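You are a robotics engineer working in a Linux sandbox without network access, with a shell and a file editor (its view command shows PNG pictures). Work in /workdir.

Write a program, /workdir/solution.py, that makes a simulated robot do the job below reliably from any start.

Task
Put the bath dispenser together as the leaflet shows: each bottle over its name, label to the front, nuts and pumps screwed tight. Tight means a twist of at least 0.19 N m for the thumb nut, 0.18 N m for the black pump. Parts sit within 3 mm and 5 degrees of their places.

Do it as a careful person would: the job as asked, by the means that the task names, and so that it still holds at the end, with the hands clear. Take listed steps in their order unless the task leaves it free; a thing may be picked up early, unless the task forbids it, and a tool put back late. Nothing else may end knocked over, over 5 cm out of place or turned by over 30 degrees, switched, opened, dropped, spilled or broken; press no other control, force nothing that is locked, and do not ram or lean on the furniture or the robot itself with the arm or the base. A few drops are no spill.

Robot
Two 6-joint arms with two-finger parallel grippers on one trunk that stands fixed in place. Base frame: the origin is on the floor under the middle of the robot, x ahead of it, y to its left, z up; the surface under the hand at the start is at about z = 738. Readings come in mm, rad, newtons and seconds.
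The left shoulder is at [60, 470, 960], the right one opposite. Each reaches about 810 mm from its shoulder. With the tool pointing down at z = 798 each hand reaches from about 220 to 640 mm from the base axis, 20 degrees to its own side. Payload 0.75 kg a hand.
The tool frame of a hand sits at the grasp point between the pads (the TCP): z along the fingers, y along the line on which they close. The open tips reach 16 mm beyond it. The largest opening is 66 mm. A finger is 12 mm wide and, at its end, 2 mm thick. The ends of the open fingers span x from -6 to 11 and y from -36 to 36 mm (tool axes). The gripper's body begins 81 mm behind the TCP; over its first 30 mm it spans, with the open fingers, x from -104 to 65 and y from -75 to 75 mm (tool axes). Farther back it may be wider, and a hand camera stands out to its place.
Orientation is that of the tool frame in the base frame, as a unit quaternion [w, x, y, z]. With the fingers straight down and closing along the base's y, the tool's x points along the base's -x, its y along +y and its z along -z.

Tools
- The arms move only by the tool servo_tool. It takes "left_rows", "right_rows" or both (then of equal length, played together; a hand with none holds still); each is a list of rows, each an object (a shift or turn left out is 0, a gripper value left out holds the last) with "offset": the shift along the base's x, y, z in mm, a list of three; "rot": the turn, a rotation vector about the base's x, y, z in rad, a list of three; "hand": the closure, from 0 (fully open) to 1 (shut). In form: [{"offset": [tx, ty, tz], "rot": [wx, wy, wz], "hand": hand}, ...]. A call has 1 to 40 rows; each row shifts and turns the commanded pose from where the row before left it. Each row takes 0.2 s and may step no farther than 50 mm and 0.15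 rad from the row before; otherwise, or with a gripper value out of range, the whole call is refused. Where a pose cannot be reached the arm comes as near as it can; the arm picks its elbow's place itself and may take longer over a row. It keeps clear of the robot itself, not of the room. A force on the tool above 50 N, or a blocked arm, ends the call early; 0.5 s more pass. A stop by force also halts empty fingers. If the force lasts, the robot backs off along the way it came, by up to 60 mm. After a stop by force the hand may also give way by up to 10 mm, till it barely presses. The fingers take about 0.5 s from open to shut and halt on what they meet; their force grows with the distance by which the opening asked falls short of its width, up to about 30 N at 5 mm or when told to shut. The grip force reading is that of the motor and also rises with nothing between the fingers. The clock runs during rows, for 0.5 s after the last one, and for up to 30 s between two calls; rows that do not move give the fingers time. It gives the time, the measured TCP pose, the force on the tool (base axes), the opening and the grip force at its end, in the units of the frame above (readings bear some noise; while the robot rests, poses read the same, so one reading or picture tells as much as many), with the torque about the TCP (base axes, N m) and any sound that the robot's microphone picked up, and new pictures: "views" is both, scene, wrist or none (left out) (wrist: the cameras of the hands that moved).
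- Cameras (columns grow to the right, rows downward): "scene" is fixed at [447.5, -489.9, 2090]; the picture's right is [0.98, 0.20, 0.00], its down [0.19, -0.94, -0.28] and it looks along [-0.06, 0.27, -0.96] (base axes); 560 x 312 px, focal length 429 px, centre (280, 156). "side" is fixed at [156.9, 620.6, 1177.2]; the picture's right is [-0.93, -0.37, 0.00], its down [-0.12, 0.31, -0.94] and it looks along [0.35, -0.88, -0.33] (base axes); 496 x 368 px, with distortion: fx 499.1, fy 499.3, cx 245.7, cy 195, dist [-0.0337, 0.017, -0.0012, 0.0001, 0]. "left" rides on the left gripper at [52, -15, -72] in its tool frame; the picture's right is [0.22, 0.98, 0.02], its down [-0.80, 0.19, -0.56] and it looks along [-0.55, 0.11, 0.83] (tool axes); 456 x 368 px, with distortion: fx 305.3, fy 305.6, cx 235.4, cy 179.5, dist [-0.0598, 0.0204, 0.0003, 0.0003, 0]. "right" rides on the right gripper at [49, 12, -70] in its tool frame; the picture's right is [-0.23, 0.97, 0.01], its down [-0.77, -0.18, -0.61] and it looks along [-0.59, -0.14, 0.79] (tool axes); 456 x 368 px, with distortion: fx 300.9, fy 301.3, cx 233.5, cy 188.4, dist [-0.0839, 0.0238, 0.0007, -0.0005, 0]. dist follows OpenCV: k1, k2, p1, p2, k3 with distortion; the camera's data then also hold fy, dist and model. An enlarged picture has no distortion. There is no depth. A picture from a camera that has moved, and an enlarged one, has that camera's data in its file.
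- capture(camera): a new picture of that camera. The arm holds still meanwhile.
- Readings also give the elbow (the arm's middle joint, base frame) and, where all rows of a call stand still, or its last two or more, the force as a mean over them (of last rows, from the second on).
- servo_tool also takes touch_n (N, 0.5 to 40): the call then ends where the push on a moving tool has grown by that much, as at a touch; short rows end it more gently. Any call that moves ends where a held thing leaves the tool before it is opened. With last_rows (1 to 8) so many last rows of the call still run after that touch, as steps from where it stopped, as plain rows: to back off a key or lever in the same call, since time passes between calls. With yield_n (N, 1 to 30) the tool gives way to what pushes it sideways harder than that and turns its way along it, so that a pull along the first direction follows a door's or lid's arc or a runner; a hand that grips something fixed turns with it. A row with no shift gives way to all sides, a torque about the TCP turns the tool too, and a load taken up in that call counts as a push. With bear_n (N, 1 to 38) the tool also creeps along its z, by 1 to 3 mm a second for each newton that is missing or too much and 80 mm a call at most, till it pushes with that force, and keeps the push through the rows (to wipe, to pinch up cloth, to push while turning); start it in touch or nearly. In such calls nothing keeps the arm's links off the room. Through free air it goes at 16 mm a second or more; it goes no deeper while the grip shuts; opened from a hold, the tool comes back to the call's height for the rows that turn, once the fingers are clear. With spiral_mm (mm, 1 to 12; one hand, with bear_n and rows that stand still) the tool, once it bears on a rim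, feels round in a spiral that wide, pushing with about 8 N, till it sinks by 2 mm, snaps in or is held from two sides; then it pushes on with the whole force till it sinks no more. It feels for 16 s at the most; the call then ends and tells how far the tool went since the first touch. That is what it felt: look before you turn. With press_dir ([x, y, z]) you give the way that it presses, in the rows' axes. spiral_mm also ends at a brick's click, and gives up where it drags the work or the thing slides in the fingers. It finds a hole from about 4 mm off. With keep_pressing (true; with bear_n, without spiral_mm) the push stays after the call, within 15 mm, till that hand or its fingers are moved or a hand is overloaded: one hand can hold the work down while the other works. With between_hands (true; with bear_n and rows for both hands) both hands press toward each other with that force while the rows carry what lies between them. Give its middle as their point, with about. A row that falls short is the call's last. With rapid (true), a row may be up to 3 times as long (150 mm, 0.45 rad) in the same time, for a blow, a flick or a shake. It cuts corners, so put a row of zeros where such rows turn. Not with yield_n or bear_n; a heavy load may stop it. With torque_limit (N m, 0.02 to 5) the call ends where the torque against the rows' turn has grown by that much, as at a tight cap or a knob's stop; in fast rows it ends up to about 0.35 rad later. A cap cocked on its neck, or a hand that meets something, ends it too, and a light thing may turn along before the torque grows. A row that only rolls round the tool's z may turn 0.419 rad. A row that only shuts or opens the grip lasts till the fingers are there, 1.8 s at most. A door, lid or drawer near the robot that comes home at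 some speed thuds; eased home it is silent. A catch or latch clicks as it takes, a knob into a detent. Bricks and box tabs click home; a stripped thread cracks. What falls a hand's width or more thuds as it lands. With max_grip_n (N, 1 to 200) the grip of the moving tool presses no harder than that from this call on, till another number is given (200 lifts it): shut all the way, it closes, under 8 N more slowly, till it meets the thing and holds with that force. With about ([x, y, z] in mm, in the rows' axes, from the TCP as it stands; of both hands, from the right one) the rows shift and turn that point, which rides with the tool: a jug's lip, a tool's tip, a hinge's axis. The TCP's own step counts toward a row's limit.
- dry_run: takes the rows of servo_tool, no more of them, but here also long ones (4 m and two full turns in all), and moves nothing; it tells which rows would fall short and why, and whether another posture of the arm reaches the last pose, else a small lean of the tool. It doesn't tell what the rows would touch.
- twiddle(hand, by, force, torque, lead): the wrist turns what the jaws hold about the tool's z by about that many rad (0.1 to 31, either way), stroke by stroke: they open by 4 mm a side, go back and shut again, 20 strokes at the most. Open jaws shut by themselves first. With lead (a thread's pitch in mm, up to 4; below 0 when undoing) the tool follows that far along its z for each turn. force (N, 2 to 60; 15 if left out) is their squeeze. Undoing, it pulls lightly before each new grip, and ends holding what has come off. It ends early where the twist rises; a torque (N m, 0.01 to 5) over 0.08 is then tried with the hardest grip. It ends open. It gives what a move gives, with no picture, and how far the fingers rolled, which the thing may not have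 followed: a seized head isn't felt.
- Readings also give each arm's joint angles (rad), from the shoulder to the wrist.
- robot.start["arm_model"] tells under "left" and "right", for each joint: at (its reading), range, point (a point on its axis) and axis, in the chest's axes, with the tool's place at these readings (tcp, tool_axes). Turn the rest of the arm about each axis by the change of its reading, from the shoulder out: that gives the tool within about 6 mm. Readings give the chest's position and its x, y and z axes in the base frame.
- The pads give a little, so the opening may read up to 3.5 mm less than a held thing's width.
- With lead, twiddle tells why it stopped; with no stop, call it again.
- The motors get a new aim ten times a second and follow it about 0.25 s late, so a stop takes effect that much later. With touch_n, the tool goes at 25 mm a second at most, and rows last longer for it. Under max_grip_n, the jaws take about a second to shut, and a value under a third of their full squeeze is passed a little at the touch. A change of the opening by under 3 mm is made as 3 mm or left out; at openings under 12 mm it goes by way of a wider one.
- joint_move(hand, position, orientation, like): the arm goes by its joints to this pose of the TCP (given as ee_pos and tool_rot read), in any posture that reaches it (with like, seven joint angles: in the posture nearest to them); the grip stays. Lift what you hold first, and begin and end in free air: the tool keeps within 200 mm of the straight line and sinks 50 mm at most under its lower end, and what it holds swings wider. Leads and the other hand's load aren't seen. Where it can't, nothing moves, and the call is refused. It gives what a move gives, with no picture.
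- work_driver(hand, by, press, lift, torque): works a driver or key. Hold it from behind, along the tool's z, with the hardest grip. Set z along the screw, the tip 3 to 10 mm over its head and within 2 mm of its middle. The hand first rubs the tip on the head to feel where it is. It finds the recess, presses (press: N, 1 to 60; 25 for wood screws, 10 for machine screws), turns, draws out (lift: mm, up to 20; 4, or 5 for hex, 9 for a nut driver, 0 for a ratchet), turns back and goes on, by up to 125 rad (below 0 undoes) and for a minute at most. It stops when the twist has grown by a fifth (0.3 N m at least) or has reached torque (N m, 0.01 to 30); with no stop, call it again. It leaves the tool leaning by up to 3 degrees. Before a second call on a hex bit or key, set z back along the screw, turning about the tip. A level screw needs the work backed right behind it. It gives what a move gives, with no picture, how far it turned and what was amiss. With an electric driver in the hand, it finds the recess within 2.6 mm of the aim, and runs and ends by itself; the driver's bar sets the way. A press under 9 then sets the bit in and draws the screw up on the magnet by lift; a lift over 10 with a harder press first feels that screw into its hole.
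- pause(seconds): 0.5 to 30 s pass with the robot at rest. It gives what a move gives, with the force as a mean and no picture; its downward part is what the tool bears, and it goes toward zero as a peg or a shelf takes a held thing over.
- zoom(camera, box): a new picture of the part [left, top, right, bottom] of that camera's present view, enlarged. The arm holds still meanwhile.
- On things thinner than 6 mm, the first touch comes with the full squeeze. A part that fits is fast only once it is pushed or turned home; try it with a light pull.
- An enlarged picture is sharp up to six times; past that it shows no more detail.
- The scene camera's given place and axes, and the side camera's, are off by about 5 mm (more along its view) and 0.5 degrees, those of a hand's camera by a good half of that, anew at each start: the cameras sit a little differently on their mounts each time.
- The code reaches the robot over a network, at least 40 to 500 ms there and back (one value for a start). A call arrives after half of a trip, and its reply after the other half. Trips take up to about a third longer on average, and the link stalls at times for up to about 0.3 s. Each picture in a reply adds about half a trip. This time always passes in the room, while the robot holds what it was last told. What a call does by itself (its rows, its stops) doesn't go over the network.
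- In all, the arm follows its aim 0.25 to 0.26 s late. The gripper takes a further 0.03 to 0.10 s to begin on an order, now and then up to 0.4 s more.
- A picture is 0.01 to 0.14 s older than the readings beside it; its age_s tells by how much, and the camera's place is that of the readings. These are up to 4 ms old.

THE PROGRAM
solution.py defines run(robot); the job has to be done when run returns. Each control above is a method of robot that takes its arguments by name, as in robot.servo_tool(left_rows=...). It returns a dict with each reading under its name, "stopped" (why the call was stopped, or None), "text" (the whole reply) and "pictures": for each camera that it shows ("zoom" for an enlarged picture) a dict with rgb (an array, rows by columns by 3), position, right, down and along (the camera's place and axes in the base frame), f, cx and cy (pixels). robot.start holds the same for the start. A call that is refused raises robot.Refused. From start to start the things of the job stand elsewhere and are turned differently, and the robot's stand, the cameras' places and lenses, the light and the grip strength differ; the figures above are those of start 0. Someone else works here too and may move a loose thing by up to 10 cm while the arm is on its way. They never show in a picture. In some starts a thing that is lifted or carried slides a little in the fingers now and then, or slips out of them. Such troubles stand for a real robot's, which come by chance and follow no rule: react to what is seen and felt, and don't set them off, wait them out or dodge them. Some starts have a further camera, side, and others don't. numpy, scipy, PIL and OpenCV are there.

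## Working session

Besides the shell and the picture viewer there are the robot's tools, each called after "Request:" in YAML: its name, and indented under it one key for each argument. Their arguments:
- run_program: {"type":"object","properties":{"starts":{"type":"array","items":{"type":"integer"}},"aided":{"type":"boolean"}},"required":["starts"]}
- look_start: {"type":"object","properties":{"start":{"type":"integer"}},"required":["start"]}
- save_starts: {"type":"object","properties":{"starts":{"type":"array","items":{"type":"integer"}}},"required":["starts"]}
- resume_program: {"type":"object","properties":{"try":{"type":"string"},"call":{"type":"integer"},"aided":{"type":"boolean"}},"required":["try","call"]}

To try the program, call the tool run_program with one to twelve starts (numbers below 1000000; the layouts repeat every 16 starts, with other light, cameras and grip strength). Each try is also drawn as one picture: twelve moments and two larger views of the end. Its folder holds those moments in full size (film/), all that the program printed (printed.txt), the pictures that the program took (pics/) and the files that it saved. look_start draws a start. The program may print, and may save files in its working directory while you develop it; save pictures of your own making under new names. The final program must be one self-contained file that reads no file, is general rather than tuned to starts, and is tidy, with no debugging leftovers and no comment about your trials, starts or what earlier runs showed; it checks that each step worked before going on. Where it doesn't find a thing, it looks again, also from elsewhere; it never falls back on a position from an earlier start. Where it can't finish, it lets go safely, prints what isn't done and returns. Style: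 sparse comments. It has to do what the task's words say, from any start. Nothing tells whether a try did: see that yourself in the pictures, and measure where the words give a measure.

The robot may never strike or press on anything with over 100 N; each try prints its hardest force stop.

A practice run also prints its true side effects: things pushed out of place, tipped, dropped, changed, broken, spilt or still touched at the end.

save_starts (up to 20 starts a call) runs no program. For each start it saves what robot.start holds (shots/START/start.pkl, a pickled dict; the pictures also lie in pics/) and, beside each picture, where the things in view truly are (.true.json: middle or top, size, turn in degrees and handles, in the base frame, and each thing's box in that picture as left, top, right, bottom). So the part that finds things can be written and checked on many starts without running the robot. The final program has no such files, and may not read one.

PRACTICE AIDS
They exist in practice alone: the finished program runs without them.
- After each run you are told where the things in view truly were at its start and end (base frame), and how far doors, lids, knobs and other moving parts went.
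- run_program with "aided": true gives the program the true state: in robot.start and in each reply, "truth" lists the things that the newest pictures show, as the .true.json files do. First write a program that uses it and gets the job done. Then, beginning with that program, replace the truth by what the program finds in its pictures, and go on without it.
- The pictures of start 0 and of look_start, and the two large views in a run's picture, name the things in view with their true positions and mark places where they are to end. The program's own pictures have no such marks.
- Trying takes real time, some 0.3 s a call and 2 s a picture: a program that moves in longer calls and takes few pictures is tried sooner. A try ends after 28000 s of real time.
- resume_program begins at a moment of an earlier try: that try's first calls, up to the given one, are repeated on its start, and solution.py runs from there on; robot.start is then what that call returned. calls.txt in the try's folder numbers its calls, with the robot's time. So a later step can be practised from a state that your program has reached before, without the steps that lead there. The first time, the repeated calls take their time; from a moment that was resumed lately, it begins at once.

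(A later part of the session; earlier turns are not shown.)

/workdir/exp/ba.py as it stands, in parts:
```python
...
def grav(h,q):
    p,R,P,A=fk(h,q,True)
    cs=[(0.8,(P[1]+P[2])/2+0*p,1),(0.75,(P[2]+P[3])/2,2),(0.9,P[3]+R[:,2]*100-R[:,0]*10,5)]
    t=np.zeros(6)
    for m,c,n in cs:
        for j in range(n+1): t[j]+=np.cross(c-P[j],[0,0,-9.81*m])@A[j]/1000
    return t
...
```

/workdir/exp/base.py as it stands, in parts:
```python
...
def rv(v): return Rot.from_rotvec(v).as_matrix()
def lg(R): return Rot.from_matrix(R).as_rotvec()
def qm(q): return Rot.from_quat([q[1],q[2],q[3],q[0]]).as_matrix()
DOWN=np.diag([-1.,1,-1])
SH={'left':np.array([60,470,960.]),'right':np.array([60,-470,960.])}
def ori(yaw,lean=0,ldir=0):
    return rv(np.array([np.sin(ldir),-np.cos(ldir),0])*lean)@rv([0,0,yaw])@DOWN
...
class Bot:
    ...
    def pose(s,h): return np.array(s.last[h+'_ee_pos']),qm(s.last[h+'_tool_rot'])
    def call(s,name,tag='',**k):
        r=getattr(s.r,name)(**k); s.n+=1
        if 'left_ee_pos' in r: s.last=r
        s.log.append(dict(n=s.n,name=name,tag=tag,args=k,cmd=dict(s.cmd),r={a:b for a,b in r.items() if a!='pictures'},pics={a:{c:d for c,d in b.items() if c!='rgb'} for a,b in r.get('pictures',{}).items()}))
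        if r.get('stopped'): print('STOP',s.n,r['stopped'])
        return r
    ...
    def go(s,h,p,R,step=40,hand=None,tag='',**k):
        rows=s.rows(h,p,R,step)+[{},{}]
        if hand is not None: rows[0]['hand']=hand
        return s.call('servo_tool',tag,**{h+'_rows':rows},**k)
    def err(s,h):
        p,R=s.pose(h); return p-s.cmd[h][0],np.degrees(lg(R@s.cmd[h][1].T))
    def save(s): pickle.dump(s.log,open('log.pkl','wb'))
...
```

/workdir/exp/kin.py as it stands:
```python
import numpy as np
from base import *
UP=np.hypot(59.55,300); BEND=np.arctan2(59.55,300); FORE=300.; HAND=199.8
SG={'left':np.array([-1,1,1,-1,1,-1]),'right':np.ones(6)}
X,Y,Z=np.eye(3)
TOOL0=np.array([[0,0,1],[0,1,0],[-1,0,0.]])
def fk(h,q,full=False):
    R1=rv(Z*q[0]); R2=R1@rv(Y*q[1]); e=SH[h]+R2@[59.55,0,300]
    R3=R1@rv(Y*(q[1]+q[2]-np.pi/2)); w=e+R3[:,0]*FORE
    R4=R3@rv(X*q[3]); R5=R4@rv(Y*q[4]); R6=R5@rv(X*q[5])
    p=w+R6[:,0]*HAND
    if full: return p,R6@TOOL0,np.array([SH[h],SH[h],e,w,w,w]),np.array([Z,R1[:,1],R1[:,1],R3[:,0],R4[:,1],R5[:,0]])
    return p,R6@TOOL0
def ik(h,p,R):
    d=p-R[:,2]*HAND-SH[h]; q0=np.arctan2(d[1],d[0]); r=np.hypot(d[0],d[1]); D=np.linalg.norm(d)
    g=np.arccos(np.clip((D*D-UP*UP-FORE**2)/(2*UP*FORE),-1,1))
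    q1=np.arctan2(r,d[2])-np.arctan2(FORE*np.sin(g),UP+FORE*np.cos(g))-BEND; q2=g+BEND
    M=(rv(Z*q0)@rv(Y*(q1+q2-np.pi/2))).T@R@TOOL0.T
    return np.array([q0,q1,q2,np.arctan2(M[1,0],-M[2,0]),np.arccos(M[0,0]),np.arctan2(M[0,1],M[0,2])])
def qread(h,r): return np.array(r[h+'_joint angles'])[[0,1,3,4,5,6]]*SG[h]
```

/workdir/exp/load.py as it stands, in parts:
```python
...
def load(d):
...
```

```bash
cd /workdir/exp; cat > a4.py <<'E'
from ba import *
np.set_printoptions(precision=1)
L=pickle.load(open(f'/workdir/runs/005_start1/log.pkl','rb'))
h='left'
for e in L:
    if e['name']=='servo_tool' and h+'_rows' in e['args'] and e['tag']!='hyst':
        p,R=e['cmd'][h]; row=e['args'][h+'_rows'][0]
        c=ik(h,p,R); c0=ik(h,p-row['offset'],rv(-np.array(row['rot']))@R); r=e['r']; q=qread(h,r)
        print(np.round(1000*(q-c)).astype(int),np.round(1000*(c-c0)).astype(int),np.array(r[h+'_ee_pos'])-p,[k for k in r if 'left' not in k and 'right' not in k and k not in('stopped','text','t','chest position','chest axes','truth')])
E
python3 a4.py
```

```text
[ 19 -11  -3 -14  29  17] [113   5 -20  -1  14 113] [-5.9  3.5  5.4] []
[ 13  -6 -12 -21  21  19] [ 93  71 -78   0   7 -25] [-0.8 -2.3  5.4] []
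[ 10 -11  -3 -21  17   7] [-94  70 -77   0   7  24] [-3.9 -0.5  4.9] []
[  7  19 -42 -22  51  -1] [ -35  175 -290   -4  108   60] [-3.5  1.9  1.7] []
[  7  15  -6 -13   9  12] [  15  -44   69    2  -14 -123] [ 0.6  0.7 -5.4] []
[ 14  15 -13 -26  29  21] [-35  -7  20 -17 -40 100] [ 0.2  2.3 -3.8] []
[-5  2 13 12  2  0] [  11   -3   -2  -13   25 -116] [-2.3  2.6 -5.1] []
[ -1 -19  12   3   3  -6] [ 56  11  14   0 -25 157] [-2.6  2.7  4.3] []
[ 10  -3  -5 -13  43   5] [ -6  44 -67 -34  38 131] [-2.7  5.5  2.1] []
[ 14 -10   3 -23   9  11] [ 43  46 -77  26  68 -83] [-1.8  2.7  3.9] []
[ -2 -27  34 -13  -7   5] [-68  44 -71  15  15 -69] [-6.7  0.4  3.9] []
[ -7 -11   9  10  -1  -2] [  33   13  -25   -9   19 -105] [-1.8 -0.4  3.3] []
[-14   1   2   9   6 -20] [-67 -87 129   0 -42 -36] [-3.9 -2.2 -1.4] []
[ -3  -4  -4 -10  14   6] [ 37  -3  35  68 -90  92] [-2.4 -0.8  1.3] []
[  8   8 -18 -11  41  -2] [-29  48 -75 -19  60 104] [-0.7  3.3  1.6] []
[ -6 -11   8  16   5  -7] [  10   42  -74   -9   54 -124] [-2.   1.8  3.2] []
[  4 -26  23  -3   2  -2] [ 76  31 -54   0  23 128] [-4.8  3.1  6. ] []
[ 13  18 -23 -22  36  10] [-12 -32  51   0 -19 122] [-0.4  1.4 -1.3] []
[  3 -20  20  -9  -7   9] [ -20   46  -88    0   43 -148] [-2.5  2.   4.1] []
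[-4  6 -3 -7 10  8] [-95 -46 101  93 -78 -79] [-2.6 -1.  -2.6] []
[  4 -20   9 -17  21   2] [ 94  26 -35 -16  62 184] [-6.7 -0.1  5.9] []
[ -2 -17   7 -19  13  -1] [ -59   95 -169    0   74  -51] [-6.4 -1.9  6.3] []
[  9  17 -20 -19  40   7] [ -3 -32  57  -9 -31 125] [-1.9  1.  -1.7] []
[  6 -23  27 -21  -4  22] [  -2   26  -28   81   -2 -177] [-6.1  3.5  1.8] []
[  2  -1  -5 -14  33  -4] [ -35   62 -103  -19   86   88] [-4.5  3.4  1.6] []
[  8 -23  28 -27 -11  27] [  39   31  -44   36   26 -109] [-5.8  1.6  1.3] []
[-12 -18   9  19   9 -13] [ -65   25  -33  -53   20 -102] [-4.   2.5  5. ] []
[ 1 -9 -7 -5 15 -5] [ 86  31 -57   0  27 132] [-1.3  0.1  6.4] []
[ 11  -2  -7 -23  22   9] [-33  25 -37  -9  -3 104] [-1.5  2.6  2.8] []
[  8  -3  -8 -21  25   8] [ -54   68 -100   -3   25   11] [-1.4  3.   3.8] []
[ 21 -13  10 -35  33  38] [ 79  15 -13 -54 -22  52] [-5.9  5.7  2.1] []
[  0 -18  27   5 -10  -2] [   1   64 -109  -18  105 -121] [-3.2  2.   1.3] []
[  8   8 -25 -23  36  -1] [-21   6 -13   0   8 116] [-2.3  0.9  2.7] []
[  1 -18  19  -2  -4  -2] [  -9    6   -7    0    1 -138] [-1.9  2.   3.3] []
[  2 -17  31  -2 -14  -7] [  32  111 -203    0   92   32] [-1.1  2.   0.2] []
[ 0 15  3 -2  2 -1] [-34 -85 150   0 -65 -34] [-0.6  0.6 -8.7] []
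[ -1  12  12  -2  -4 -10] [ 34 -85 150   0 -65  34] [-2.5  0.5 -9.4] []
[ -3 -29  47  -2 -19   0] [ -32  111 -203    0   92  -32] [-3.6  1.7  2.4] []
[ -2  -8  22  -2 -10  -9] [   0   10 -101    0   91    0] [-2.5 -0.1 -1.7] []
[-2  7  8 -2  0 -7] [  0   2  79   0 -82   0] [-2.7  0.3 -6. ] []
[ -1 -26  36  -7 -19  -2] [ -35  125 -222   98  199  -19] [-3.2  0.3  3.3] []
[  0  13   6  -2   2 -12] [  38  -93  171 -104 -172   49] [-1.3  1.2 -8.9] []
[ -2 -27  42   4 -22 -11] [  35  125 -222  -98  199   19] [-2.   1.6  2.3] []
[ -3  13   6 -10  -1   8] [ -38  -93  171  104 -172  -49] [-3.  -1.  -9.5] []
[  0 -12  15  -2  -6   0] [   0    0    0    0    0 -140] [-1.2  1.3  2.3] []
[  0 -12  15  -5  -6  -9] [  0   0   0   0   0 140] [-1.8  0.7  2.7] []
[ 14   8 -17 -16  20   9] [110 -22  -5   0  27 110] [0.6 1.4 2.7] []
[  9 -16   0 -17  16  14] [ 93  71 -78   0   7 -25] [-1.1 -4.7  5.5] []
```

```bash
cd /workdir/exp; cat > a3.py <<'E'
from ba import *
for st in range(4):
  L=pickle.load(open(f'/workdir/runs/005_start{st}/log.pkl','rb')); S=pickle.load(open(f'/workdir/shots/{st}/start.pkl','rb'))
  for h in SH:
    E0=qm(S[h+'_tool_rot']).T@DOWN
    if np.linalg.norm(lg(E0))>0.1: print('skip',S[h+'_tool_rot']); continue
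    def data(d):
      D=[]
      for e in L:
        if e['name']=='servo_tool' and h+'_rows' in e['args']:
            if e['tag'] in('cal','hyst'):
                p,R=e['cmd'][h]; R=R@E0@rv(d[3:]/1000); p=p+d[:3]; row=e['args'][h+'_rows'][0]
                c=ik(h,p,R); c0=ik(h,p-row['offset'],rv(-np.array(row['rot']))@R); r=e['r']; q=qread(h,r)
                p,R,P,A=fk(h,q,True); Jv=np.array([np.cross(A[j],p-P[j])/1000 for j in range(6)])
                D.append((q-c,c-c0,grav(h,q),Jv@r[h+'_mean force'],A@r[h+'_ft_torque'],e['tag']=='cal'))
      return map(np.array,zip(*D))
    def f(d,o=None):
      E,V,G,TF,TT,cal=data(d); r=[]
      for j in range(6):
        m=(np.abs(V0[:,j])>0.02); A=np.c_[G[:,j],-np.sign(V[:,j]),V[:,j]][m]; x=np.linalg.lstsq(A,E[m,j],rcond=1e-3)[0]; r.append(A@x-E[m,j])
        if o is not None: o.append('%s %.1f'%(np.round(x*1000,1),1000*r[-1].std()))
      return np.concatenate(r)*1000
    V0=list(data(np.zeros(6)))[1]
    d=least_squares(f,np.zeros(6),diff_step=None).x; o=[]; f(d,o)
    print(st,h[0],d,' | '.join(o))
    E,V,G,TF,TT,cal=data(d)
    if h=='right' and st<2:
      for j in range(6):
        A=np.c_[np.ones(len(E)),G[:,j],TF[:,j],TT[:,j]]; x=np.linalg.lstsq(A,E[:,j],rcond=1e-4)[0]; print('    ',j,x*1000,'%.1f'%(1000*(A@x-E[:,j]).std()), 'G',G[:,j].mean().round(2),'TF sd',TF[:,j].std().round(2),'TT sd',TT[:,j].std().round(2))
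E
python3 a3.py
```

```text
0 l [-0.53  0.46  8.61  3.58  1.17  2.83] [ 0.  -1.   3.8] 2.1 | [  2.3  15.6 -11.2] 3.4 | [ 3.1 11.3  3.5] 6.5 | [ 3.5  5.2 11.1] 3.1 | [-1.3  3.6 -6.1] 4.8 | [-1067.9     3.9    -6.3] 3.6
0 r [ 0.15  1.43  3.74 -5.75 -6.19 -1.98] [0.  0.7 5.8] 1.7 | [  2.7  11.6 -50.9] 3.2 | [  2.    6.4 -12.2] 3.8 | [  4.1   0.3 -34.9] 2.8 | [ 9.7  4.4 -2.2] 4.2 | [-0.   3.5  4.4] 3.5
     0 [-0.56  0.    1.04  8.19] 2.0 G 0.0 TF sd 0.38 TT sd 0.05
     1 [13.11  1.2  -7.41  4.59] 10.3 G 7.44 TF sd 1.06 TT sd 0.28
     2 [ 6.44  0.4   1.87 -0.65] 3.7 G 3.8 TF sd 3.7 TT sd 0.28
     3 [-1.89 11.68 -0.4  10.77] 2.4 G 0.03 TF sd 0.1 TT sd 0.11
     4 [-1.17 13.88 -0.34 11.13] 4.3 G 0.12 TF sd 2.82 TT sd 0.28
     5 [   0.6  1207.75    0.     25.59] 4.0 G -0.0 TF sd 0.0 TT sd 0.04
1 l [-0.45  0.27 12.13  5.06 -5.36  2.24] [ 0.   0.2 33.9] 3.7 | [ 2.7 15.4  4.7] 5.0 | [ 2.5 11.6 31.4] 7.8 | [ 0.6  5.5 23. ] 2.5 | [-0.2  1.9 -9.7] 5.6 | [-937.2   -1.   -47.5] 4.8
1 r [ 0.45  0.95  3.93 -2.93 -7.43 -3.12] [ 0.   0.6 22.4] 3.9 | [  2.6  12.  -51.1] 6.2 | [ 2.   7.2 -7.1] 7.7 | [ 17.6  -0.6 -34.5] 3.5 | [ 9.6  2.8 -9.1] 4.2 | [  0.1   2.9 -14.3] 4.9
     0 [0.03 0.   0.88 8.92] 3.6 G 0.0 TF sd 0.36 TT sd 0.05
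     1 [15.09  0.53 -2.08 20.96] 12.8 G 7.43 TF sd 1.07 TT sd 0.28
     2 [41.17 -8.8   1.87 -2.4 ] 7.4 G 3.8 TF sd 3.62 TT sd 0.28
     3 [-0.4  21.32 -4.42 10.42] 2.9 G 0.03 TF sd 0.09 TT sd 0.09
     4 [-1.81 17.16 -0.56  8.14] 4.5 G 0.12 TF sd 2.78 TT sd 0.28
     5 [   0.06 1634.24    0.     32.21] 6.0 G 0.0 TF sd 0.0 TT sd 0.03
2 l [-0.06 -0.66  9.09  2.25 -1.55  2.62] [ 0.  -0.5 15.2] 1.9 | [  2.6  12.6 -33.2] 3.2 | [ 2.1  7.7 -8. ] 6.2 | [ 13.8   2.2 -11.1] 3.1 | [ -1.8   2.2 -14.8] 3.7 | [16.6  3.6 -3.9] 3.7
2 r [ 0.12  1.12  5.64 -5.88 -5.9  -5.67] [ 0.   0.  -5.3] 2.3 | [  3.   13.1 -45.6] 3.4 | [ 1.3  9.1 -9.2] 4.0 | [14.6  1.6  0.4] 3.5 | [14.8  5.2  1.6] 4.1 | [ 85.3   2.  -12. ] 3.2
3 l [ 2.96 -0.35  3.89  5.69  8.41 -5.98] [  0.   -1.7 -15.8] 3.2 | [  1.6  14.5 -31.7] 3.8 | [ 5.  10.4 -3.4] 5.6 | [ 8.3  2.6 -2.8] 2.8 | [ -7.5   3.4 -18.2] 4.9 | [884.2   2.5   3.4] 4.1
3 r [-1.13  0.02  4.66  0.55 -5.51 -3.52] [ 0.  -0.8 -1.4] 2.9 | [  3.5  11.6 -53.5] 4.5 | [  0.3   7.8 -10.2] 6.6 | [12.2  1.6  2.7] 3.3 | [ 7.2  3.8 -8.4] 6.2 | [-0.   3.6  1.6] 4.0
```

```bash
cd /workdir; cat exp/base.py > solution.py; grep -v "^from base" exp/kin.py >> solution.py; cat >> solution.py <<'E'
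import sys
def run(robot):
    b=Bot(robot); t0=time.time(); so=sys.stdout; sys.stdout=open('out.txt','w')
    try: main(b,robot)
    finally: b.save(); sys.stdout.close(); sys.stdout=so; print('real',time.time()-t0)
def main(b,robot):
    np.set_printoptions(precision=1)
    h='right'; p=SH[h]+[380,380,0]; R=ori(0.7); q=Rot.from_matrix(R).as_quat()
    print(robot.dry_run(right_rows=[{'offset':[500,0,0]}])['text'])
    r=b.call('joint_move',hand=h,position=p.tolist(),orientation=[q[3],q[0],q[1],q[2]]); print(r['text']); b.cmd[h]=(p,R)
    def show(t): print(t,*b.err(h),1000*(ik(h,*b.pose(h))-ik(h,*b.cmd[h])),b.last['t'])
    show('jm')
    for i in range(3): b.call('pause',seconds=2); show('pause')
    for i in range(4): b.go(h,p,R); show('zero')
    for st in (40,10):
      for i in range(6):
        b.go(h,p+[-80,-40,30],ori(0.2),step=st); b.go(h,p,R,step=st); show('rep%d'%st)
    for i in range(4):
        b.go(h,p+[-80,-40,30],ori(0.2)); r=b.call('joint_move',hand=h,position=p.tolist(),orientation=[q[3],q[0],q[1],q[2]]); b.cmd[h]=(p,R); show('jm')
    q0=ik(h,p,R)
    for j,(st,n) in enumerate([(0.5,12),(2,14),(1.5,14),(1,12),(1,12),(1,10)]):
        o=[]
        for k in list(range(1,n+1))+list(range(n-1,-n-1,-1)):
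            b.go(h,*fk(h,q0+np.eye(6)[j]*k*st/1000)); o.append('%.1f:%.1f'%(k*st,1000*(ik(h,*b.pose(h))-q0)[j]))
        print(j,' '.join(o)); b.go(h,p,R); show('back')
E
```

```text
(no output)
```

Request:
run_program:
  starts: [1]
  aided: true

```text
start 1: the program crashed; ended at 0 s after 2 calls; force stops 0; side effects: none; picture: runs/006_start1/film.png
truly, at the start (base frame, mm): shampoo bottle middle [636.0, 143.0, 808.0], turned -92.0 degrees; conditioner bottle middle [545.0, 273.0, 808.0], turned -67.0 degrees; body wash bottle middle [379.0, 121.0, 808.0], turned -179.0 degrees; locking plate middle [596.0, -80.0, 754.0], turned -97.0 degrees; thumb nut middle [358.0, -300.0, 748.0], turned -58.0 degrees; thumb nut middle [492.0, -284.0, 748.0], turned -99.0 degrees; black pump middle [443.0, -405.0, 824.0], turned 8.0 degrees; black pump middle [519.0, -394.0, 824.0], turned 8.0 degrees; black pump middle [595.0, -384.0, 824.0], turned 8.0 degrees; slate dispenser stand middle [478.0, -83.0, 810.0], turned -107.0 degrees; pump block middle [518.0, -386.0, 794.0], turned -82.0 degrees; plate rest middle [591.0, -81.0, 746.0], turned -111.0 degrees; leaflet middle [749.0, -93.0, 863.0], turned -100.0 degrees
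truly, at the end (base frame, mm): shampoo bottle middle [636.0, 143.0, 808.0], turned -92.0 degrees; conditioner bottle middle [545.0, 273.0, 808.0], turned -67.0 degrees; body wash bottle middle [379.0, 121.0, 808.0], turned -179.0 degrees; locking plate middle [596.0, -80.0, 754.0], turned -97.0 degrees; thumb nut middle [358.0, -300.0, 748.0], turned -58.0 degrees; thumb nut middle [492.0, -284.0, 748.0], turned -99.0 degrees; black pump middle [443.0, -405.0, 824.0], turned 8.0 degrees; black pump middle [519.0, -394.0, 824.0], turned 8.0 degrees; black pump middle [595.0, -384.0, 824.0], turned 8.0 degrees; slate dispenser stand middle [478.0, -83.0, 810.0], turned -107.0 degrees; pump block middle [518.0, -386.0, 794.0], turned -82.0 degrees; plate rest middle [591.0, -81.0, 746.0], turned -111.0 degrees; leaflet middle [749.0, -93.0, 863.0], turned -100.0 degrees
real 0.21971893310546875
Traceback (most recent call last):
  File "solution.py", line 63, in run
    try: main(b,robot)
         ~~~~^^^^^^^^^
  File "solution.py", line 69, in main
    r=b.call('joint_move',hand=h,position=p.tolist(),orientation=[q[3],q[0],q[1],q[2]]); print(r['text']); b.cmd[h]=(p,R)
  File "solution.py", line 17, in call
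    r=getattr(s.r,name)(**k); s.n+=1
Refused: it found no way there; nothing moved
```

```bash
cd /workdir; cat $(ls -d runs/* | tail -1)/out.txt | grep -v ^left
```

```text
right hand would fall short: row 1 (row 1: the arm is stretched; short by 301.0 mm and 0.0 rad; no clear posture reaches the last pose from here)
```

```bash
cd /workdir; sed -i "s/^    print(robot.dry_run.*/    b.go('left',[400,470,1050],ori(0))/" solution.py
```

```text
(no output)
```

Request:
run_program:
  starts: [1]
  aided: true

```text
start 1: the program ran to its end; ended at 365 s after 269 calls; force stops 0; side effects: none; picture: runs/007_start1/film.png
truly, at the start (base frame, mm): shampoo bottle middle [636.0, 143.0, 808.0], turned -92.0 degrees; conditioner bottle middle [545.0, 273.0, 808.0], turned -67.0 degrees; body wash bottle middle [379.0, 121.0, 808.0], turned -179.0 degrees; locking plate middle [596.0, -80.0, 754.0], turned -97.0 degrees; thumb nut middle [358.0, -300.0, 748.0], turned -58.0 degrees; thumb nut middle [492.0, -284.0, 748.0], turned -99.0 degrees; black pump middle [443.0, -405.0, 824.0], turned 8.0 degrees; black pump middle [519.0, -394.0, 824.0], turned 8.0 degrees; black pump middle [595.0, -384.0, 824.0], turned 8.0 degrees; slate dispenser stand middle [478.0, -83.0, 810.0], turned -107.0 degrees; pump block middle [518.0, -386.0, 794.0], turned -82.0 degrees; plate rest middle [591.0, -81.0, 746.0], turned -111.0 degrees; leaflet middle [749.0, -93.0, 863.0], turned -100.0 degrees
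truly, at the end (base frame, mm): shampoo bottle middle [636.0, 143.0, 808.0], turned -92.0 degrees; conditioner bottle middle [545.0, 273.0, 808.0], turned -67.0 degrees; body wash bottle middle [379.0, 121.0, 808.0], turned -179.0 degrees; locking plate middle [596.0, -80.0, 754.0], turned -97.0 degrees; thumb nut middle [358.0, -300.0, 748.0], turned -58.0 degrees; thumb nut middle [492.0, -284.0, 748.0], turned -99.0 degrees; black pump middle [443.0, -405.0, 824.0], turned 8.0 degrees; black pump middle [519.0, -394.0, 824.0], turned 8.0 degrees; black pump middle [595.0, -384.0, 824.0], turned 8.0 degrees; slate dispenser stand middle [478.0, -83.0, 810.0], turned -107.0 degrees; plate rest middle [591.0, -81.0, 746.0], turned -111.0 degrees; leaflet middle [749.0, -93.0, 863.0], turned -100.0 degrees; pump block middle [518.0, -386.0, 794.0], turned -82.0 degrees
real 165.91717171669006
```

```bash
cd /workdir; cat $(ls -d runs/* | tail -1)/out.txt | grep -v ^left
```

```text
t: 5.0
right_ee_pos: [437.4, -91.5, 952.6]
right_tool_rot: [-0.01, -0.341, 0.94, -0.005]
right_contact_force: [-13.8, -12.2, -3.9]
right_ft_torque: [0.26, -0.11, 0.0]
right_grip_width: 66.1
right_grasp_force: 0.0
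right_joint angles: [0.787, 0.702, 0.0, 0.866, 0.0, 1.597, 0.091]
right_elbow: [229.0, -301.2, 1151.0]
chest position: [0.0, -0.0, 960.0]
chest axes: [[1.0, 0.0, 0.0], [0.0, 1.0, 0.0], [0.0, 0.0, 1.0]]
jm [-2.6 -1.5 -7.4] [-0.9  0.9 -0.2] [ 1.7  7.8 10.9 -0.5  3.7  5.6] 5.0
pause [-2.  -0.7 -7.4] [-0.8  0.8 -0.2] [ 1.6 10.2  6.5  0.4  3.   5.6] 7.7
pause [-2.  -0.7 -7.4] [-0.8  0.8 -0.2] [ 1.6 10.2  6.5  0.4  3.   5.6] 10.4
pause [-2.  -0.7 -7.4] [-0.8  0.8 -0.2] [ 1.6 10.2  6.5  0.4  3.   5.6] 13.0
zero [-2.  -0.7 -7.4] [-0.8  0.8 -0.2] [ 1.6 10.2  6.5  0.4  3.   5.6] 14.2
zero [-2.  -0.7 -7.4] [-0.8  0.8 -0.2] [ 1.6 10.2  6.5  0.4  3.   5.6] 15.4
zero [-2.  -0.7 -7.4] [-0.8  0.8 -0.2] [ 1.6 10.2  6.5  0.4  3.   5.6] 16.6
zero [-2.  -0.7 -7.4] [-0.8  0.8 -0.2] [ 1.6 10.2  6.5  0.4  3.   5.6] 17.8
rep40 [-2.9 -1.  -9.8] [-0.5  0.4 -0.3] [  2.9  -2.6  37.4  -1.2 -23.2   8.8] 21.4
rep40 [-2.3  0.5 -8.4] [-0.6  0.6 -0.2] [ 3.5  8.8 12.3  0.5 -5.9  7.5] 25.1
rep40 [-1.1 -1.9 -8.8] [-0.5  0.7  0.1] [ -1.9   3.5  23.1   2.2 -12.3  -4.2] 28.7
rep40 [-7.4 -1.2 -7.1] [-0.6  0.5 -0.1] [  8.3 -17.6  55.2  -0.3 -24.2  10.5] 32.3
rep40 [-5.  -3.  -8.6] [-0.5  0.4 -0.4] [  3.1 -17.3  59.6  -1.1 -30.7   9.7] 35.9
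rep40 [-1.3  0.  -7.7] [-0.7  0.6  0. ] [ 2.2 11.6  5.  -1.3 -0.5  1.7] 39.5
rep10 [-2.7 -3.5 -6.7] [-0.7  0.7 -0.1] [-0.9 -4.6 30.7 -0.5 -8.2  1.2] 45.5
rep10 [-2.1  0.  -7.7] [-0.7  0.7 -0.3] [ 2.9 10.5  6.9 -0.4  0.5  8.8] 51.8
rep10 [-2.9 -0.8 -8. ] [-0.7  0.5 -0.1] [  3.6   0.8  25.3  -2.1 -11.9   5.7] 57.8
rep10 [-2.9 -1.4 -8.1] [-0.6  0.6 -0.1] [  1.8  -0.4  27.8   0.5 -12.2   3.9] 63.8
rep10 [-1.9 -2.4 -8.9] [-0.6  0.7 -0.2] [ -1.2   1.5  27.1   1.3 -11.6   2.8] 69.8
rep10 [-3.2 -0.7 -7.4] [-0.7  0.6 -0.3] [ 3.8  1.9 21.3 -1.2 -7.1  9.6] 75.8
jm [-1.9 -2.2 -7.5] [-0.9  0.7 -0.4] [ 0.4  3.9 18.  -2.2 -3.3  7. ] 79.0
jm [-1.9 -1.  -7.8] [-0.9  0.7 -0.1] [ 2.   8.4 11.1 -2.3 -0.7  4.1] 82.2
jm [-2. -2. -8.] [-0.9  0.7 -0.2] [ 0.8  4.3 19.  -2.3 -4.6  4.8] 85.3
jm [-1.9 -2.1 -7.7] [-0.6  0.6 -0.2] [ -0.4   0.7  24.5   0.5 -10.    3.6] 88.5
0 0.5:-0.0 1.0:0.1 1.5:0.1 2.0:0.1 2.5:0.1 3.0:1.7 3.5:1.7 4.0:3.3 4.5:3.3 5.0:4.3 5.5:5.1 6.0:5.1 5.5:5.1 5.0:5.1 4.5:5.1 4.0:5.5 3.5:5.5 3.0:5.5 2.5:5.5 2.0:5.6 1.5:5.6 1.0:3.8 0.5:3.8 0.0:3.9 -0.5:2.2 -1.0:2.2 -1.5:2.2 -2.0:2.2 -2.5:0.5 -3.0:0.5 -3.5:0.5 -4.0:0.5 -4.5:-4.2 -5.0:-4.2 -5.5:-4.2 -6.0:-4.3
back [-1.3 -1.3 -8.1] [-0.6  0.7 -0.1] [-0.5  7.7 13.2  1.3 -3.9  1.6] 133.5
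1 2.0:9.2 4.0:8.7 6.0:9.2 8.0:9.2 10.0:9.2 12.0:9.2 14.0:22.2 16.0:25.6 18.0:25.9 20.0:28.7 22.0:27.5 24.0:29.0 26.0:30.7 28.0:34.5 26.0:33.1 24.0:32.3 22.0:31.3 20.0:31.3 18.0:33.3 16.0:32.6 14.0:32.6 12.0:34.4 10.0:31.6 8.0:30.3 6.0:30.3 4.0:32.5 2.0:31.7 0.0:34.9 -2.0:31.9 -4.0:32.2 -6.0:30.8 -8.0:33.9 -10.0:33.9 -12.0:26.5 -14.0:26.5 -16.0:26.1 -18.0:24.2 -20.0:24.9 -22.0:14.1 -24.0:13.0 -26.0:14.3 -28.0:11.7
back [-1.3 -1.6 -9.4] [-0.9  0.9 -0.1] [-0.2 12.2  9.6 -0.6  0.5  1.9] 185.6
2 1.5:9.6 3.0:9.0 4.5:14.5 6.0:14.5 7.5:16.6 9.0:16.6 10.5:11.6 12.0:11.6 13.5:8.9 15.0:21.4 16.5:21.4 18.0:20.0 19.5:19.9 21.0:31.7 19.5:29.7 18.0:22.6 16.5:22.6 15.0:21.1 13.5:21.1 12.0:21.1 10.5:21.1 9.0:15.1 7.5:15.1 6.0:5.1 4.5:1.4 3.0:4.2 1.5:4.2 0.0:-1.7 -1.5:-1.7 -3.0:-1.7 -4.5:-0.9 -6.0:-0.9 -7.5:-4.0 -9.0:-4.0 -10.5:-6.8 -12.0:-6.8 -13.5:-6.8 -15.0:-7.9 -16.5:-12.7 -18.0:-9.1 -19.5:-9.1 -21.0:-17.2
back [ 0.4 -0.5 -6.3] [-0.5  0.6 -0.1] [-1.7 12.4 -1.3  1.4  1.4  0.4] 237.8
3 1.0:1.4 2.0:1.4 3.0:-0.5 4.0:-0.5 5.0:2.2 6.0:2.2 7.0:2.2 8.0:2.2 9.0:2.2 10.0:2.2 11.0:2.2 12.0:7.5 11.0:7.5 10.0:7.5 9.0:7.5 8.0:7.5 7.0:7.5 6.0:7.5 5.0:7.5 4.0:7.5 3.0:7.5 2.0:7.5 1.0:7.4 0.0:7.4 -1.0:-1.5 -2.0:-1.5 -3.0:-1.5 -4.0:-1.5 -5.0:-1.5 -6.0:-1.5 -7.0:-1.5 -8.0:-2.3 -9.0:-2.3 -10.0:-2.3 -11.0:-2.3 -12.0:-10.4
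back [-0.6 -2.  -8.5] [-1.2  0.9 -0.1] [-0.6 17.1 -2.1 -3.4 10.9  1.5] 282.6
4 1.0:10.9 2.0:6.9 3.0:6.9 4.0:6.9 5.0:12.5 6.0:12.5 7.0:12.5 8.0:12.5 9.0:12.5 10.0:12.5 11.0:12.5 12.0:12.5 11.0:12.5 10.0:12.5 9.0:12.5 8.0:12.5 7.0:12.5 6.0:16.7 5.0:16.7 4.0:16.7 3.0:16.7 2.0:17.6 1.0:17.6 0.0:-0.9 -1.0:-0.9 -2.0:-0.9 -3.0:5.8 -4.0:5.8 -5.0:5.8 -6.0:5.8 -7.0:5.8 -8.0:1.6 -9.0:1.6 -10.0:1.6 -11.0:1.6 -12.0:2.1
back [ -1.1  -1.5 -11.9] [-1.1  0.9 -0.1] [ 0.1 16.1 10.9 -1.6 -2.   2.2] 327.5
5 1.0:2.2 2.0:2.2 3.0:2.2 4.0:1.8 5.0:1.8 6.0:1.8 7.0:1.8 8.0:8.1 9.0:8.1 10.0:8.1 9.0:8.1 8.0:11.2 7.0:11.2 6.0:11.2 5.0:11.2 4.0:11.2 3.0:4.2 2.0:4.2 1.0:4.2 0.0:4.2 -1.0:4.2 -2.0:4.2 -3.0:-0.0 -4.0:-0.0 -5.0:0.6 -6.0:0.6 -7.0:-4.7 -8.0:-4.7 -9.0:-4.0 -10.0:-3.7
back [ -1.7  -1.5 -11. ] [-1.2  1.   0.3] [ 1.2 16.7  6.9 -2.6  4.  -3.7] 365.1
```

```bash
mkdir -p /workdir/src; cd /workdir; cat > src/a_geom.py <<'E'
"""Assembles the bath dispenser: bottles, locking plate, thumb nuts, pumps.

Lengths are in mm and angles in rad; poses are 4x4 matrices in the base frame.
"""
import itertools

import cv2
import numpy as np
from scipy.spatial.transform import Rotation

X, Y, Z = np.eye(3)
PI = np.pi


class Failed(Exception):
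    """A step did not work."""


# ---------------------------------------------------------------- geometry

def norm(v):
    return np.linalg.norm(v, axis=-1)


def unit(v):
    return v / np.maximum(norm(v), 1e-9)[..., None]


def wrap(angle, period=2 * PI):
    return (angle + period / 2) % period - period / 2


def heading(v):
    return np.arctan2(v[1], v[0])


def level(angle):
    return np.stack([np.cos(angle), np.sin(angle), np.zeros_like(angle)], -1)


def rot(vector):
    return cv2.Rodrigues(np.asarray(vector, float))[0]


def rotvec(R):
    return Rotation.from_matrix(R[:3, :3]).as_rotvec()


def pose(p=(0, 0, 0), R=np.eye(3)):
    T = np.eye(4)
    T[:3, :3], T[:3, 3] = R, p
    return T


def inv(T):
    return pose(-T[:3, :3].T @ T[:3, 3], T[:3, :3].T)


def apply(T, points):
    return np.asarray(points, float) @ T[:3, :3].T + T[:3, 3]


def shifted(T, by):
    return pose(T[:3, 3] + by, T[:3, :3])


def turned(T, vector, about):
    R = rot(vector)
    return pose(about - R @ about, R) @ T


def aligning(a, b):
    """Rotation vector that takes direction a to direction b."""
    axis = np.cross(a, b)
    return unit(axis) * np.arctan2(norm(axis), a @ b)


def yaw_of(T):
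    return heading(T[:3, 0])


def tilt_of(T):
    return np.arccos(np.clip(T[2, 2], -1, 1))


def tool_axes(yaw, lean=0.0, side=0.0):
    """Fingers down, then leaned so that they point along yaw; side leans them across it."""
    return rot(Z * yaw) @ rot(-Y * lean) @ rot(X * side) @ np.diag([-1.0, 1, -1])


# ---------------------------------------------------------------- kinematics

UPPER_ARM = np.array([59.55, 0, 300])
FOREARM, HAND = 300.0, 199.8
BEND = np.arctan2(UPPER_ARM[0], UPPER_ARM[2])
FLANGE = np.array([[0, 0, 1], [0, 1, 0], [-1, 0, 0.0]])
Q_MIN = np.array([-2.0, -1.2, 0.42, -2.0, 0.2, -2.98])
Q_MAX = np.array([2.0, 1.17, 2.75, 2.0, 2.12, 2.98])


def chain(q):
    """Tool pose, elbow and wrist relative to the shoulder."""
    waist = rot(Z * q[0])
    elbow = waist @ rot(Y * q[1]) @ UPPER_ARM
    R = waist @ rot(Y * (q[1] + q[2] - PI / 2))
    wrist = elbow + R[:, 0] * FOREARM
    R = R @ rot(X * q[3]) @ rot(Y * q[4]) @ rot(X * q[5])
    return pose(wrist + R[:, 0] * HAND, R @ FLANGE), elbow, wrist


def unchain(T):
    """Joint angles for a tool pose relative to the shoulder; too far gives a straight arm."""
    wrist = T[:3, 3] - T[:3, 2] * HAND
    upper = norm(UPPER_ARM)
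    fold = np.arccos(np.clip((wrist @ wrist - upper ** 2 - FOREARM ** 2) / (2 * upper * FOREARM), -1, 1))
    lift = (np.arctan2(norm(wrist[:2]), wrist[2]) - BEND
            - np.arctan2(FOREARM * np.sin(fold), upper + FOREARM * np.cos(fold)))
    M = (rot(Z * heading(wrist)) @ rot(Y * (lift + fold + BEND - PI / 2))).T @ T[:3, :3] @ FLANGE.T
    return np.array([heading(wrist), lift, fold + BEND, np.arctan2(M[1, 0], -M[2, 0]),
                     np.arccos(np.clip(M[0, 0], -1, 1)), np.arctan2(M[0, 1], M[0, 2])])


def within_limits(q, margin=0.0):
    return bool(np.all(q > Q_MIN + margin) and np.all(q < Q_MAX - margin))


class Kinematics:
    """Maps motor readings to true poses. The errors: joint zeros, base tilt and shift, sag, camera mount."""
    SPREAD = np.r_[0.03, 0.01, 0.015, 0.05, 0.03, 0.03, 0.008, 0.008, 1.5, 1.5, 1.5, 0.003, 0.003,
                   3, 3, 3, 0.005, 0.005, 0.005]
    LENS = np.array([50.0, 0, -70])

    def __init__(self, shoulder, errors=np.zeros(19)):
        e = errors * self.SPREAD
        self.shoulder, self.errors, self.zeros, self.sag = shoulder, errors, e[:6], e[11:13]
        self.base = turned(pose(shoulder + e[8:11]), np.r_[e[6:8], 0], shoulder - 127 * Z)
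        self.mount = turned(pose(e[13:16]), e[16:19], self.LENS)

    def bent(self, q):
        pitch = q[1] + q[2] + q[4] * np.cos(q[3])
        return self.zeros + [0, self.sag[0] * np.sin(q[1] + BEND), 0, 0, self.sag[1] * np.sin(pitch), 0]

    def tool(self, q):
        return self.base @ chain(q + self.bent(q))[0]

    def joints(self, T):
        q = unchain(inv(self.base) @ T)
        return q - self.bent(q)

    def as_read(self, q):
        return shifted(chain(q)[0], self.shoulder)

    def camera(self, q, given):
        return self.tool(q) @ self.mount @ inv(self.as_read(q)) @ given
E
cat > src/b_camera.py <<'E'
# ---------------------------------------------------------------- pictures

def blur(image, sigma):
    return cv2.GaussianBlur(image, (0, 0), sigma)


def sample(image, uv):
    uv = uv.astype(np.float32)
    return cv2.remap(image, uv[..., 0], uv[..., 1], cv2.INTER_LINEAR)


class View:
    """An undistorted picture; T is the best known pose of its camera."""

    def __init__(self, data, arm=None):
        u, _, vt = np.linalg.svd(np.array([data['right'], data['down'], data['along']]).T)
        self.given = self.T = pose(data['position'], u @ vt)
        self.rgb, self.f = np.asarray(data['rgb']), data['f']
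        self.centre = np.array([data['cx'], data['cy']]) - 0.5
        self.valid = np.ones(self.rgb.shape[:2], np.uint8)
        self.name, self.q = (arm.name, arm.q) if arm else ('scene', None)

    @property
    def eye(self):
        return self.T[:3, 3]

    def depth(self, points):
        return (points - self.eye) @ self.T[:3, 2]

    def pixels(self, points):
        c = (points - self.eye) @ self.T[:3, :3]
        return self.centre + self.f * c[..., :2] / np.maximum(c[..., 2:], 1.0)

    def shows(self, points):
        uv = self.pixels(np.asarray(points, float)).reshape(1, -1, 2)
        return sample(self.valid, uv)[0] > 0

    def colours(self, points):
        return sample(self.rgb, self.pixels(points)[None])[0].astype(float)

    def flattened(self, image, corner, shape, z, step=1.0):
        """The image as seen on the level plane z (rows along y), and where it is valid."""
        K = np.array([[self.f, 0, self.centre[0]], [0, self.f, self.centre[1]], [0, 0, 1]])
        H = K @ self.T[:3, :3].T @ np.c_[X * step, Y * step, np.r_[corner, z] - self.eye]
        flat, valid = [cv2.warpPerspective(a, H, tuple(shape), flags=cv2.INTER_LINEAR | cv2.WARP_INVERSE_MAP)
                       for a in (image, self.valid.astype(np.float32))]
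        ahead = H[2, 0] * np.arange(shape[0]) + H[2, 1] * np.arange(shape[1])[:, None] + H[2, 2] > 0
        return flat, (valid > 0.99) & ahead


# ---------------------------------------------------------------- calibration on the veins of the table top

AREA_CORNER, AREA_SIZE = np.array([170, -680]), np.array([740, 1300])


def veins(view, corner, shape, z):
    grey = view.rgb.astype(np.float32).mean(2)
    flat, valid = view.flattened(grey, corner, shape, z)
    if valid.any():
        valid &= blur(flat, 1) > 0.45 * np.percentile(flat[valid], 70)
    valid = cv2.erode(valid.astype(np.uint8), np.ones((5, 5))).astype(np.float32)
    flat = np.log(flat + 8) * valid
    fine, coarse = [blur(flat, s) / (blur(valid, s) + 1e-6) for s in (1, 4)]
    band = (fine - coarse) * valid
    return band / np.sqrt(blur(band * band, 4) + 1e-4), valid


def match_patches(image, chart, usable, half, reach, step):
    """Rows of (place in the image, place in the chart)."""
    cover = cv2.boxFilter(usable, -1, (2 * half + 1,) * 2)
    rim, pairs = half + reach, []
    for y in range(rim, image.shape[0] - rim - 1, step):
        for x in range(rim, image.shape[1] - rim - 1, step):
            if cover[y, x] < 0.8:
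                continue
            score = cv2.matchTemplate(chart[y - rim:y + rim + 1, x - rim:x + rim + 1],
                                      image[y - half:y + half + 1, x - half:x + half + 1], cv2.TM_CCORR_NORMED)
            _, best, _, (i, j) = cv2.minMaxLoc(score)
            if best < 0.4 or not (0 < i < 2 * reach and 0 < j < 2 * reach):
                continue
            s = score[j - 1:j + 2, i - 1:i + 2]
            mixed = (s[0, 2] + s[2, 0] - s[0, 0] - s[2, 2]) / 4
            curve = np.array([[2 * best - s[1, 0] - s[1, 2], mixed], [mixed, 2 * best - s[0, 1] - s[2, 1]]])
            if np.linalg.det(curve) > 1e-6:
                d = np.linalg.solve(curve, [(s[1, 2] - s[1, 0]) / 2, (s[2, 1] - s[0, 1]) / 2])
                if np.abs(d).max() < 1.2:
                    pairs.append([x, y, x + i - reach + d[0], y + j - reach + d[1]])
    return np.array(pairs).reshape(-1, 4)


class Calibration:
    """Fits the arms' errors, the scene camera's pose and the table's height to matched veins."""
    SCENE_SPREAD = np.r_[5, 5, 7, 0.008, 0.008, 0.008, 10]
    SLACK = np.r_[0.3, 0.3, 0.3, 0.001, 0.001, 0.001]
    ROUGH_TABLE = 740.0

    def __init__(self, overview, arms):
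        self.arms, self.given, self.x, self.sights = arms, overview.given, np.zeros(7), []
        self.chart, self.charted = veins(overview, AREA_CORNER, AREA_SIZE, self.ROUGH_TABLE)
        self.scene, self.table = self.unpack(self.x)

    def unpack(self, x):
        e = x * self.SCENE_SPREAD
        return pose(self.given[:3, 3] + e[:3], rot(e[3:6]) @ self.given[:3, :3]), self.ROUGH_TABLE + e[6]

    def on_table(self, spots, x):
        scene, table = self.unpack(x)
        rays = apply(inv(self.given), spots) @ scene[:3, :3].T
        return scene[:3, 3] + rays * (table - scene[2, 3]) / rays[:, 2:]

    def add(self, view):
        """Matches a hand picture to the chart; tells whether that worked."""
        believed = view.T
        low = np.clip(view.eye[:2] - 420 - AREA_CORNER, 0, AREA_SIZE - 200).astype(int)
        high = np.minimum(low + 840, AREA_SIZE)
        window = np.s_[low[1]:high[1], low[0]:high[0]]
        sight = None
        for half, reach, step, tolerance in (20, 55, 18, 2.5), (14, 6, 14, 1.0), (12, 3, 10, 0.7):
            image, valid = veins(view, AREA_CORNER + low, high - low, self.ROUGH_TABLE)
            pairs = match_patches(image, self.chart[window], valid * self.charted[window], half, reach, step)
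            sight = None
            if len(pairs) < 12:
                break
            good = cv2.findHomography(pairs[:, :2], pairs[:, 2:], cv2.RANSAC, tolerance, maxIters=20000)[1]
            pairs = pairs[good[:, 0] > 0]
            if len(pairs) < 12:
                break
            seen, spots = [np.c_[p + AREA_CORNER + low, np.full(len(p), self.ROUGH_TABLE)]
                           for p in (pairs[:, :2], pairs[:, 2:])]
            back = inv(view.T)
            seen = apply(back, seen)
            r, t = cv2.solvePnPRefineLM(spots, seen[:, :2] / seen[:, 2:], np.eye(3), None,
                                        rotvec(back).reshape(3, 1), back[:3, 3:].copy())
            view.T = inv(pose(t[:, 0], rot(r[:, 0])))
            sight = dict(name=view.name, q=view.q, given=view.given, seen=seen, spots=spots, slack=np.zeros(6))
        near = norm(view.eye - believed[:3, 3]) < 70 and norm(rotvec(inv(view.T) @ believed)) < 0.25
        view.T = believed
        if sight is None or len(sight['spots']) < 60 or not near:
            return False
        self.sights.append(sight)
        return True

    def linearise(self, sight, variants, robust):
        """Weighted misfit of one picture and its slopes by the shared and by its own unknowns."""
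        cameras = [k.camera(sight['q'], sight['given']) for k in variants]
        moves = np.array([inv(cameras[0]) @ c for c in cameras[1:]])
        by_arm = np.c_[moves[:, :3, 3], Rotation.from_matrix(moves[:, :3, :3]).as_rotvec()].T / 1e-3
        seen = sight['seen']

        def misfit(x, move):
            c = apply(inv(cameras[0] @ pose(move[:3], rot(move[3:]))), self.on_table(sight['spots'], x))
            return (c[:, :2] / c[:, 2:] * seen[:, 2:] - seen[:, :2]).ravel()

        slack = sight['slack'] * self.SLACK
        r = misfit(self.x, slack)
        by_scene = np.array([misfit(self.x + e, slack) - r for e in np.eye(7) * 1e-3]).T / 1e-3
        by_move = np.array([misfit(self.x, slack + e) - r for e in np.eye(6) * 1e-5]).T / 1e-5
        w = (1 / np.sqrt(0.36 + 2.25 * robust * r * r))[:, None]
        return r * w[:, 0], np.c_[by_scene, by_move @ by_arm] * w, by_move * self.SLACK * w

    def solve(self, rounds=6):
        n = len(Kinematics.SPREAD)
        index = {name: np.r_[:7, 7 + i * n:7 + (i + 1) * n] for i, name in enumerate(self.arms)}
        x = np.concatenate([self.x] + [arm.kin.errors for arm in self.arms.values()])
        for left in range(rounds, 0, -1):
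            variants = {name: [Kinematics(arm.kin.shoulder, arm.kin.errors + e) for e in np.eye(n + 1, n, -1) * 1e-3]
                        for name, arm in self.arms.items()}
            H, b, own = np.eye(len(x)), -x, []
            for sight in self.sights:
                i = index[sight['name']]
                r, shared, mine = self.linearise(sight, variants[sight['name']], left < 4)
                C = np.linalg.inv(mine.T @ mine + np.eye(6) / max(1, sight['slack'] @ sight['slack'] / 9))
                B, g = shared.T @ mine, -mine.T @ r - sight['slack'] / max(1, sight['slack'] @ sight['slack'] / 9)
                H[np.ix_(i, i)] += shared.T @ shared - B @ C @ B.T
                b[i] -= shared.T @ r + B @ C @ g
                own.append((sight, i, C, B, g))
            step = np.linalg.solve(H, b)
            x = x + step
            for sight, i, C, B, g in own:
                sight['slack'] += C @ (g - B.T @ step[i])
            self.x = x[:7]
            for name, arm in self.arms.items():
                arm.kin = Kinematics(arm.kin.shoulder, x[index[name][7:]])
        self.scene, self.table = self.unpack(self.x)
E
cat > build.py <<'E'
"""usage: build.py [dev files...]; with none, the final program is built."""
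import sys,glob,re
final=len(sys.argv)==1
parts=[open(f).read() for f in sorted(glob.glob('/workdir/src/*.py'))]
s='\n\n'.join(p.rstrip('\n')+'\n' for p in parts)
if final:
    s=''.join(l for l in s.splitlines(True) if not l.rstrip().endswith('#D'))
else:
    s+='\n\n'+open('/workdir/exp/dev.py').read()
    open('/workdir/exp/sol.py','w').write(s)
    for f in sys.argv[1:]:
        if f!='-': s+='\n\n'+open(f).read()
open('/workdir/solution.py','w').write(s)
compile(s,'solution.py','exec')
E
cat > exp/dev.py <<'E'
import pickle, time, sys, os, traceback
np.set_printoptions(precision=2,suppress=True,linewidth=200)
E
cat > exp/e3.py <<'E'
from scipy.spatial.transform import Rotation as Rot
class Rec:
    def __init__(s,robot): s.r=robot; s.start=robot.start; s.log=[]; s.tag=''; s.Refused=robot.Refused
    def __getattr__(s,name):
        def f(**k):
            r=getattr(s.r,name)(**k)
            s.log.append(dict(n=len(s.log)+1,name=name,tag=s.tag,args=k,r={a:b for a,b in r.items() if a!='pictures'},pics={a:{c:d for c,d in b.items() if c!='rgb'} for a,b in r.get('pictures',{}).items()}))
            return r
        return f
class A:
    def __init__(s,robot,name):
        s.robot,s.name=robot,name; s.side=1 if name=='right' else -1
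        s.kin=Kinematics(np.array([60,-470.*s.side,960])); s.read(robot.start); s.aim=s.q
    def read(s,r): s.q=np.array(r[s.name+'_joint angles'])[[0,1,3,4,5,6]]*[s.side,1,1,s.side,1,s.side]
    def go(s,q,hand=None):
        for n in range(1,100):
            T=[s.kin.as_read(a) for a in np.linspace(s.aim,q,n+1)]
            rows=[{'offset':(b-a)[:3,3].tolist(),'rot':rotvec(b@inv(a)).tolist()} for a,b in zip(T,T[1:])]
            if all(norm(r['offset'])<48 and norm(r['rot'])<0.145 for r in rows): break
        rows+=[{},{}]
        if hand is not None: rows[0]['hand']=hand; rows+=[{}]*3
        s.aim=q
        for i in range(0,len(rows),40): s.read(s.robot.servo_tool(**{s.name+'_rows':rows[i:i+40]}))
    def park(s): s.go(np.array([-1.2*s.side,-0.1,1.6,0,1.5,0]))
    def snap(s,box=None):
        H,W=s.robot.start['pictures'][s.name]['rgb'].shape[:2]
        return View(s.robot.zoom(camera=s.name,box=box or [0,0,W,H])['pictures']['zoom'],s)
SURVEY=[(0.0,330,1000,0.0,0.0,0.9),(0.1,520,960,0.0,0.0,2.0),(0.6,560,955,-0.3,0.0,2.6),(1.0,420,990,0.0,0.35,1.3),(1.05,540,955,0.4,0.0,0.7),(0.7,330,955,0.5,0.0,0.0),
(0.75,520,1010,0.0,-0.35,0.0),(1.1,520,955,0.3,0.0,-0.5),(0.9,560,955,0.0,0.0,-1.4),(0.5,540,965,-0.3,0.0,-2.6),(0.35,440,955,0.0,0.35,-1.7),(0.2,330,960,0.35,-0.3,-0.7)]
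def run(robot):
    robot=Rec(robot); t0=time.time()
    try: main(robot)
    finally: pickle.dump(robot.log,open('log.pkl','wb')); print('real',round(time.time()-t0))
def overview(robot):
    v=View(robot.start['pictures']['scene']); H,W=v.rgb.shape[:2]
    k=min(6,v.depth(np.array([500,-50,740]))/v.f/1.0)
    g=np.stack(np.meshgrid(np.arange(230,800,15),np.arange(-600,540,15),[740,900]),-1).reshape(-1,3)
    uv=v.pixels(g[v.shows(g)]); lo=uv.min(0); size=np.array([W,H])/k
    for c in np.unique(((uv-lo)//(size-2)),axis=0):
        a=np.clip(lo+c*(size-2),0,[W,H]-size)
        yield View(robot.zoom(camera='scene',box=np.r_[a,np.minimum(a+size,[W,H])].tolist())['pictures']['zoom'])
def main(robot):
    arms={h:A(robot,h) for h in('left','right')}
    for a in arms.values(): a.park()
    robot.tag='tile'; tiles=list(overview(robot))
    for a in arms.values():
        robot.tag='cal'
        for b,r,z,lean,side,yaw in SURVEY:
            b*=a.side; R=tool_axes(b-yaw*a.side,lean,side*a.side); p=a.kin.shoulder+level(b)*r+R[:,2]*HAND; p[2]=z
            q=a.kin.joints(pose(p,R))
            if not within_limits(q): print('limit',q); continue
            a.go(q); a.snap()
        a.park()
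E
python3 build.py exp/e3.py; cd exp; python3 - <<'E'
import sys; sys.path.insert(0,'..')
from solution import *
k=Kinematics(np.array([60,-470.,960]))
for b,r,z,lean,side,yaw in SURVEY:
    R=tool_axes(b-yaw,lean,side); p=k.shoulder+level(b)*r+R[:,2]*HAND; p[2]=z; q=k.joints(pose(p,R)); print(p,q,within_limits(q))
E
```

```text
[ 390. -470. 1000.] [ 0.   -0.08  1.86  0.    1.36  0.9 ] True
[ 577.4  -418.09  960.  ] [0.1  0.61 1.   0.   1.53 2.  ] True
[ 546.76 -100.11  955.  ] [0.6  0.83 0.65 0.16 1.4  2.59] True
[307.17 -51.13 990.  ] [1.   0.23 1.55 0.11 1.03 1.26] True
[401.78  25.09 955.  ] [ 1.05  0.71  0.9  -0.27  1.24  0.75] True
[ 385.66 -195.7   955.  ] [ 0.7  -0.    2.02 -0.    0.62  0.  ] True
[ 487.18 -165.68 1010.  ] [ 0.75  0.61  0.87 -0.35  1.65 -0.03] True
[294.15  52.45 955.  ] [ 1.1   0.61  1.04  0.15  1.22 -0.53] True
[408.1  -31.34 955.  ] [ 0.9   0.84  0.61  0.    1.7  -1.4 ] True
[ 592.89 -213.57  965.  ] [ 0.5   0.71  0.84 -0.16  1.34 -2.58] True
[ 412.53 -350.71  955.  ] [ 0.35  0.32  1.53 -0.04  1.64 -1.7 ] True
[ 470.36 -389.87  960.  ] [ 0.2  -0.01  2.   -0.02  0.7  -0.63] True
```

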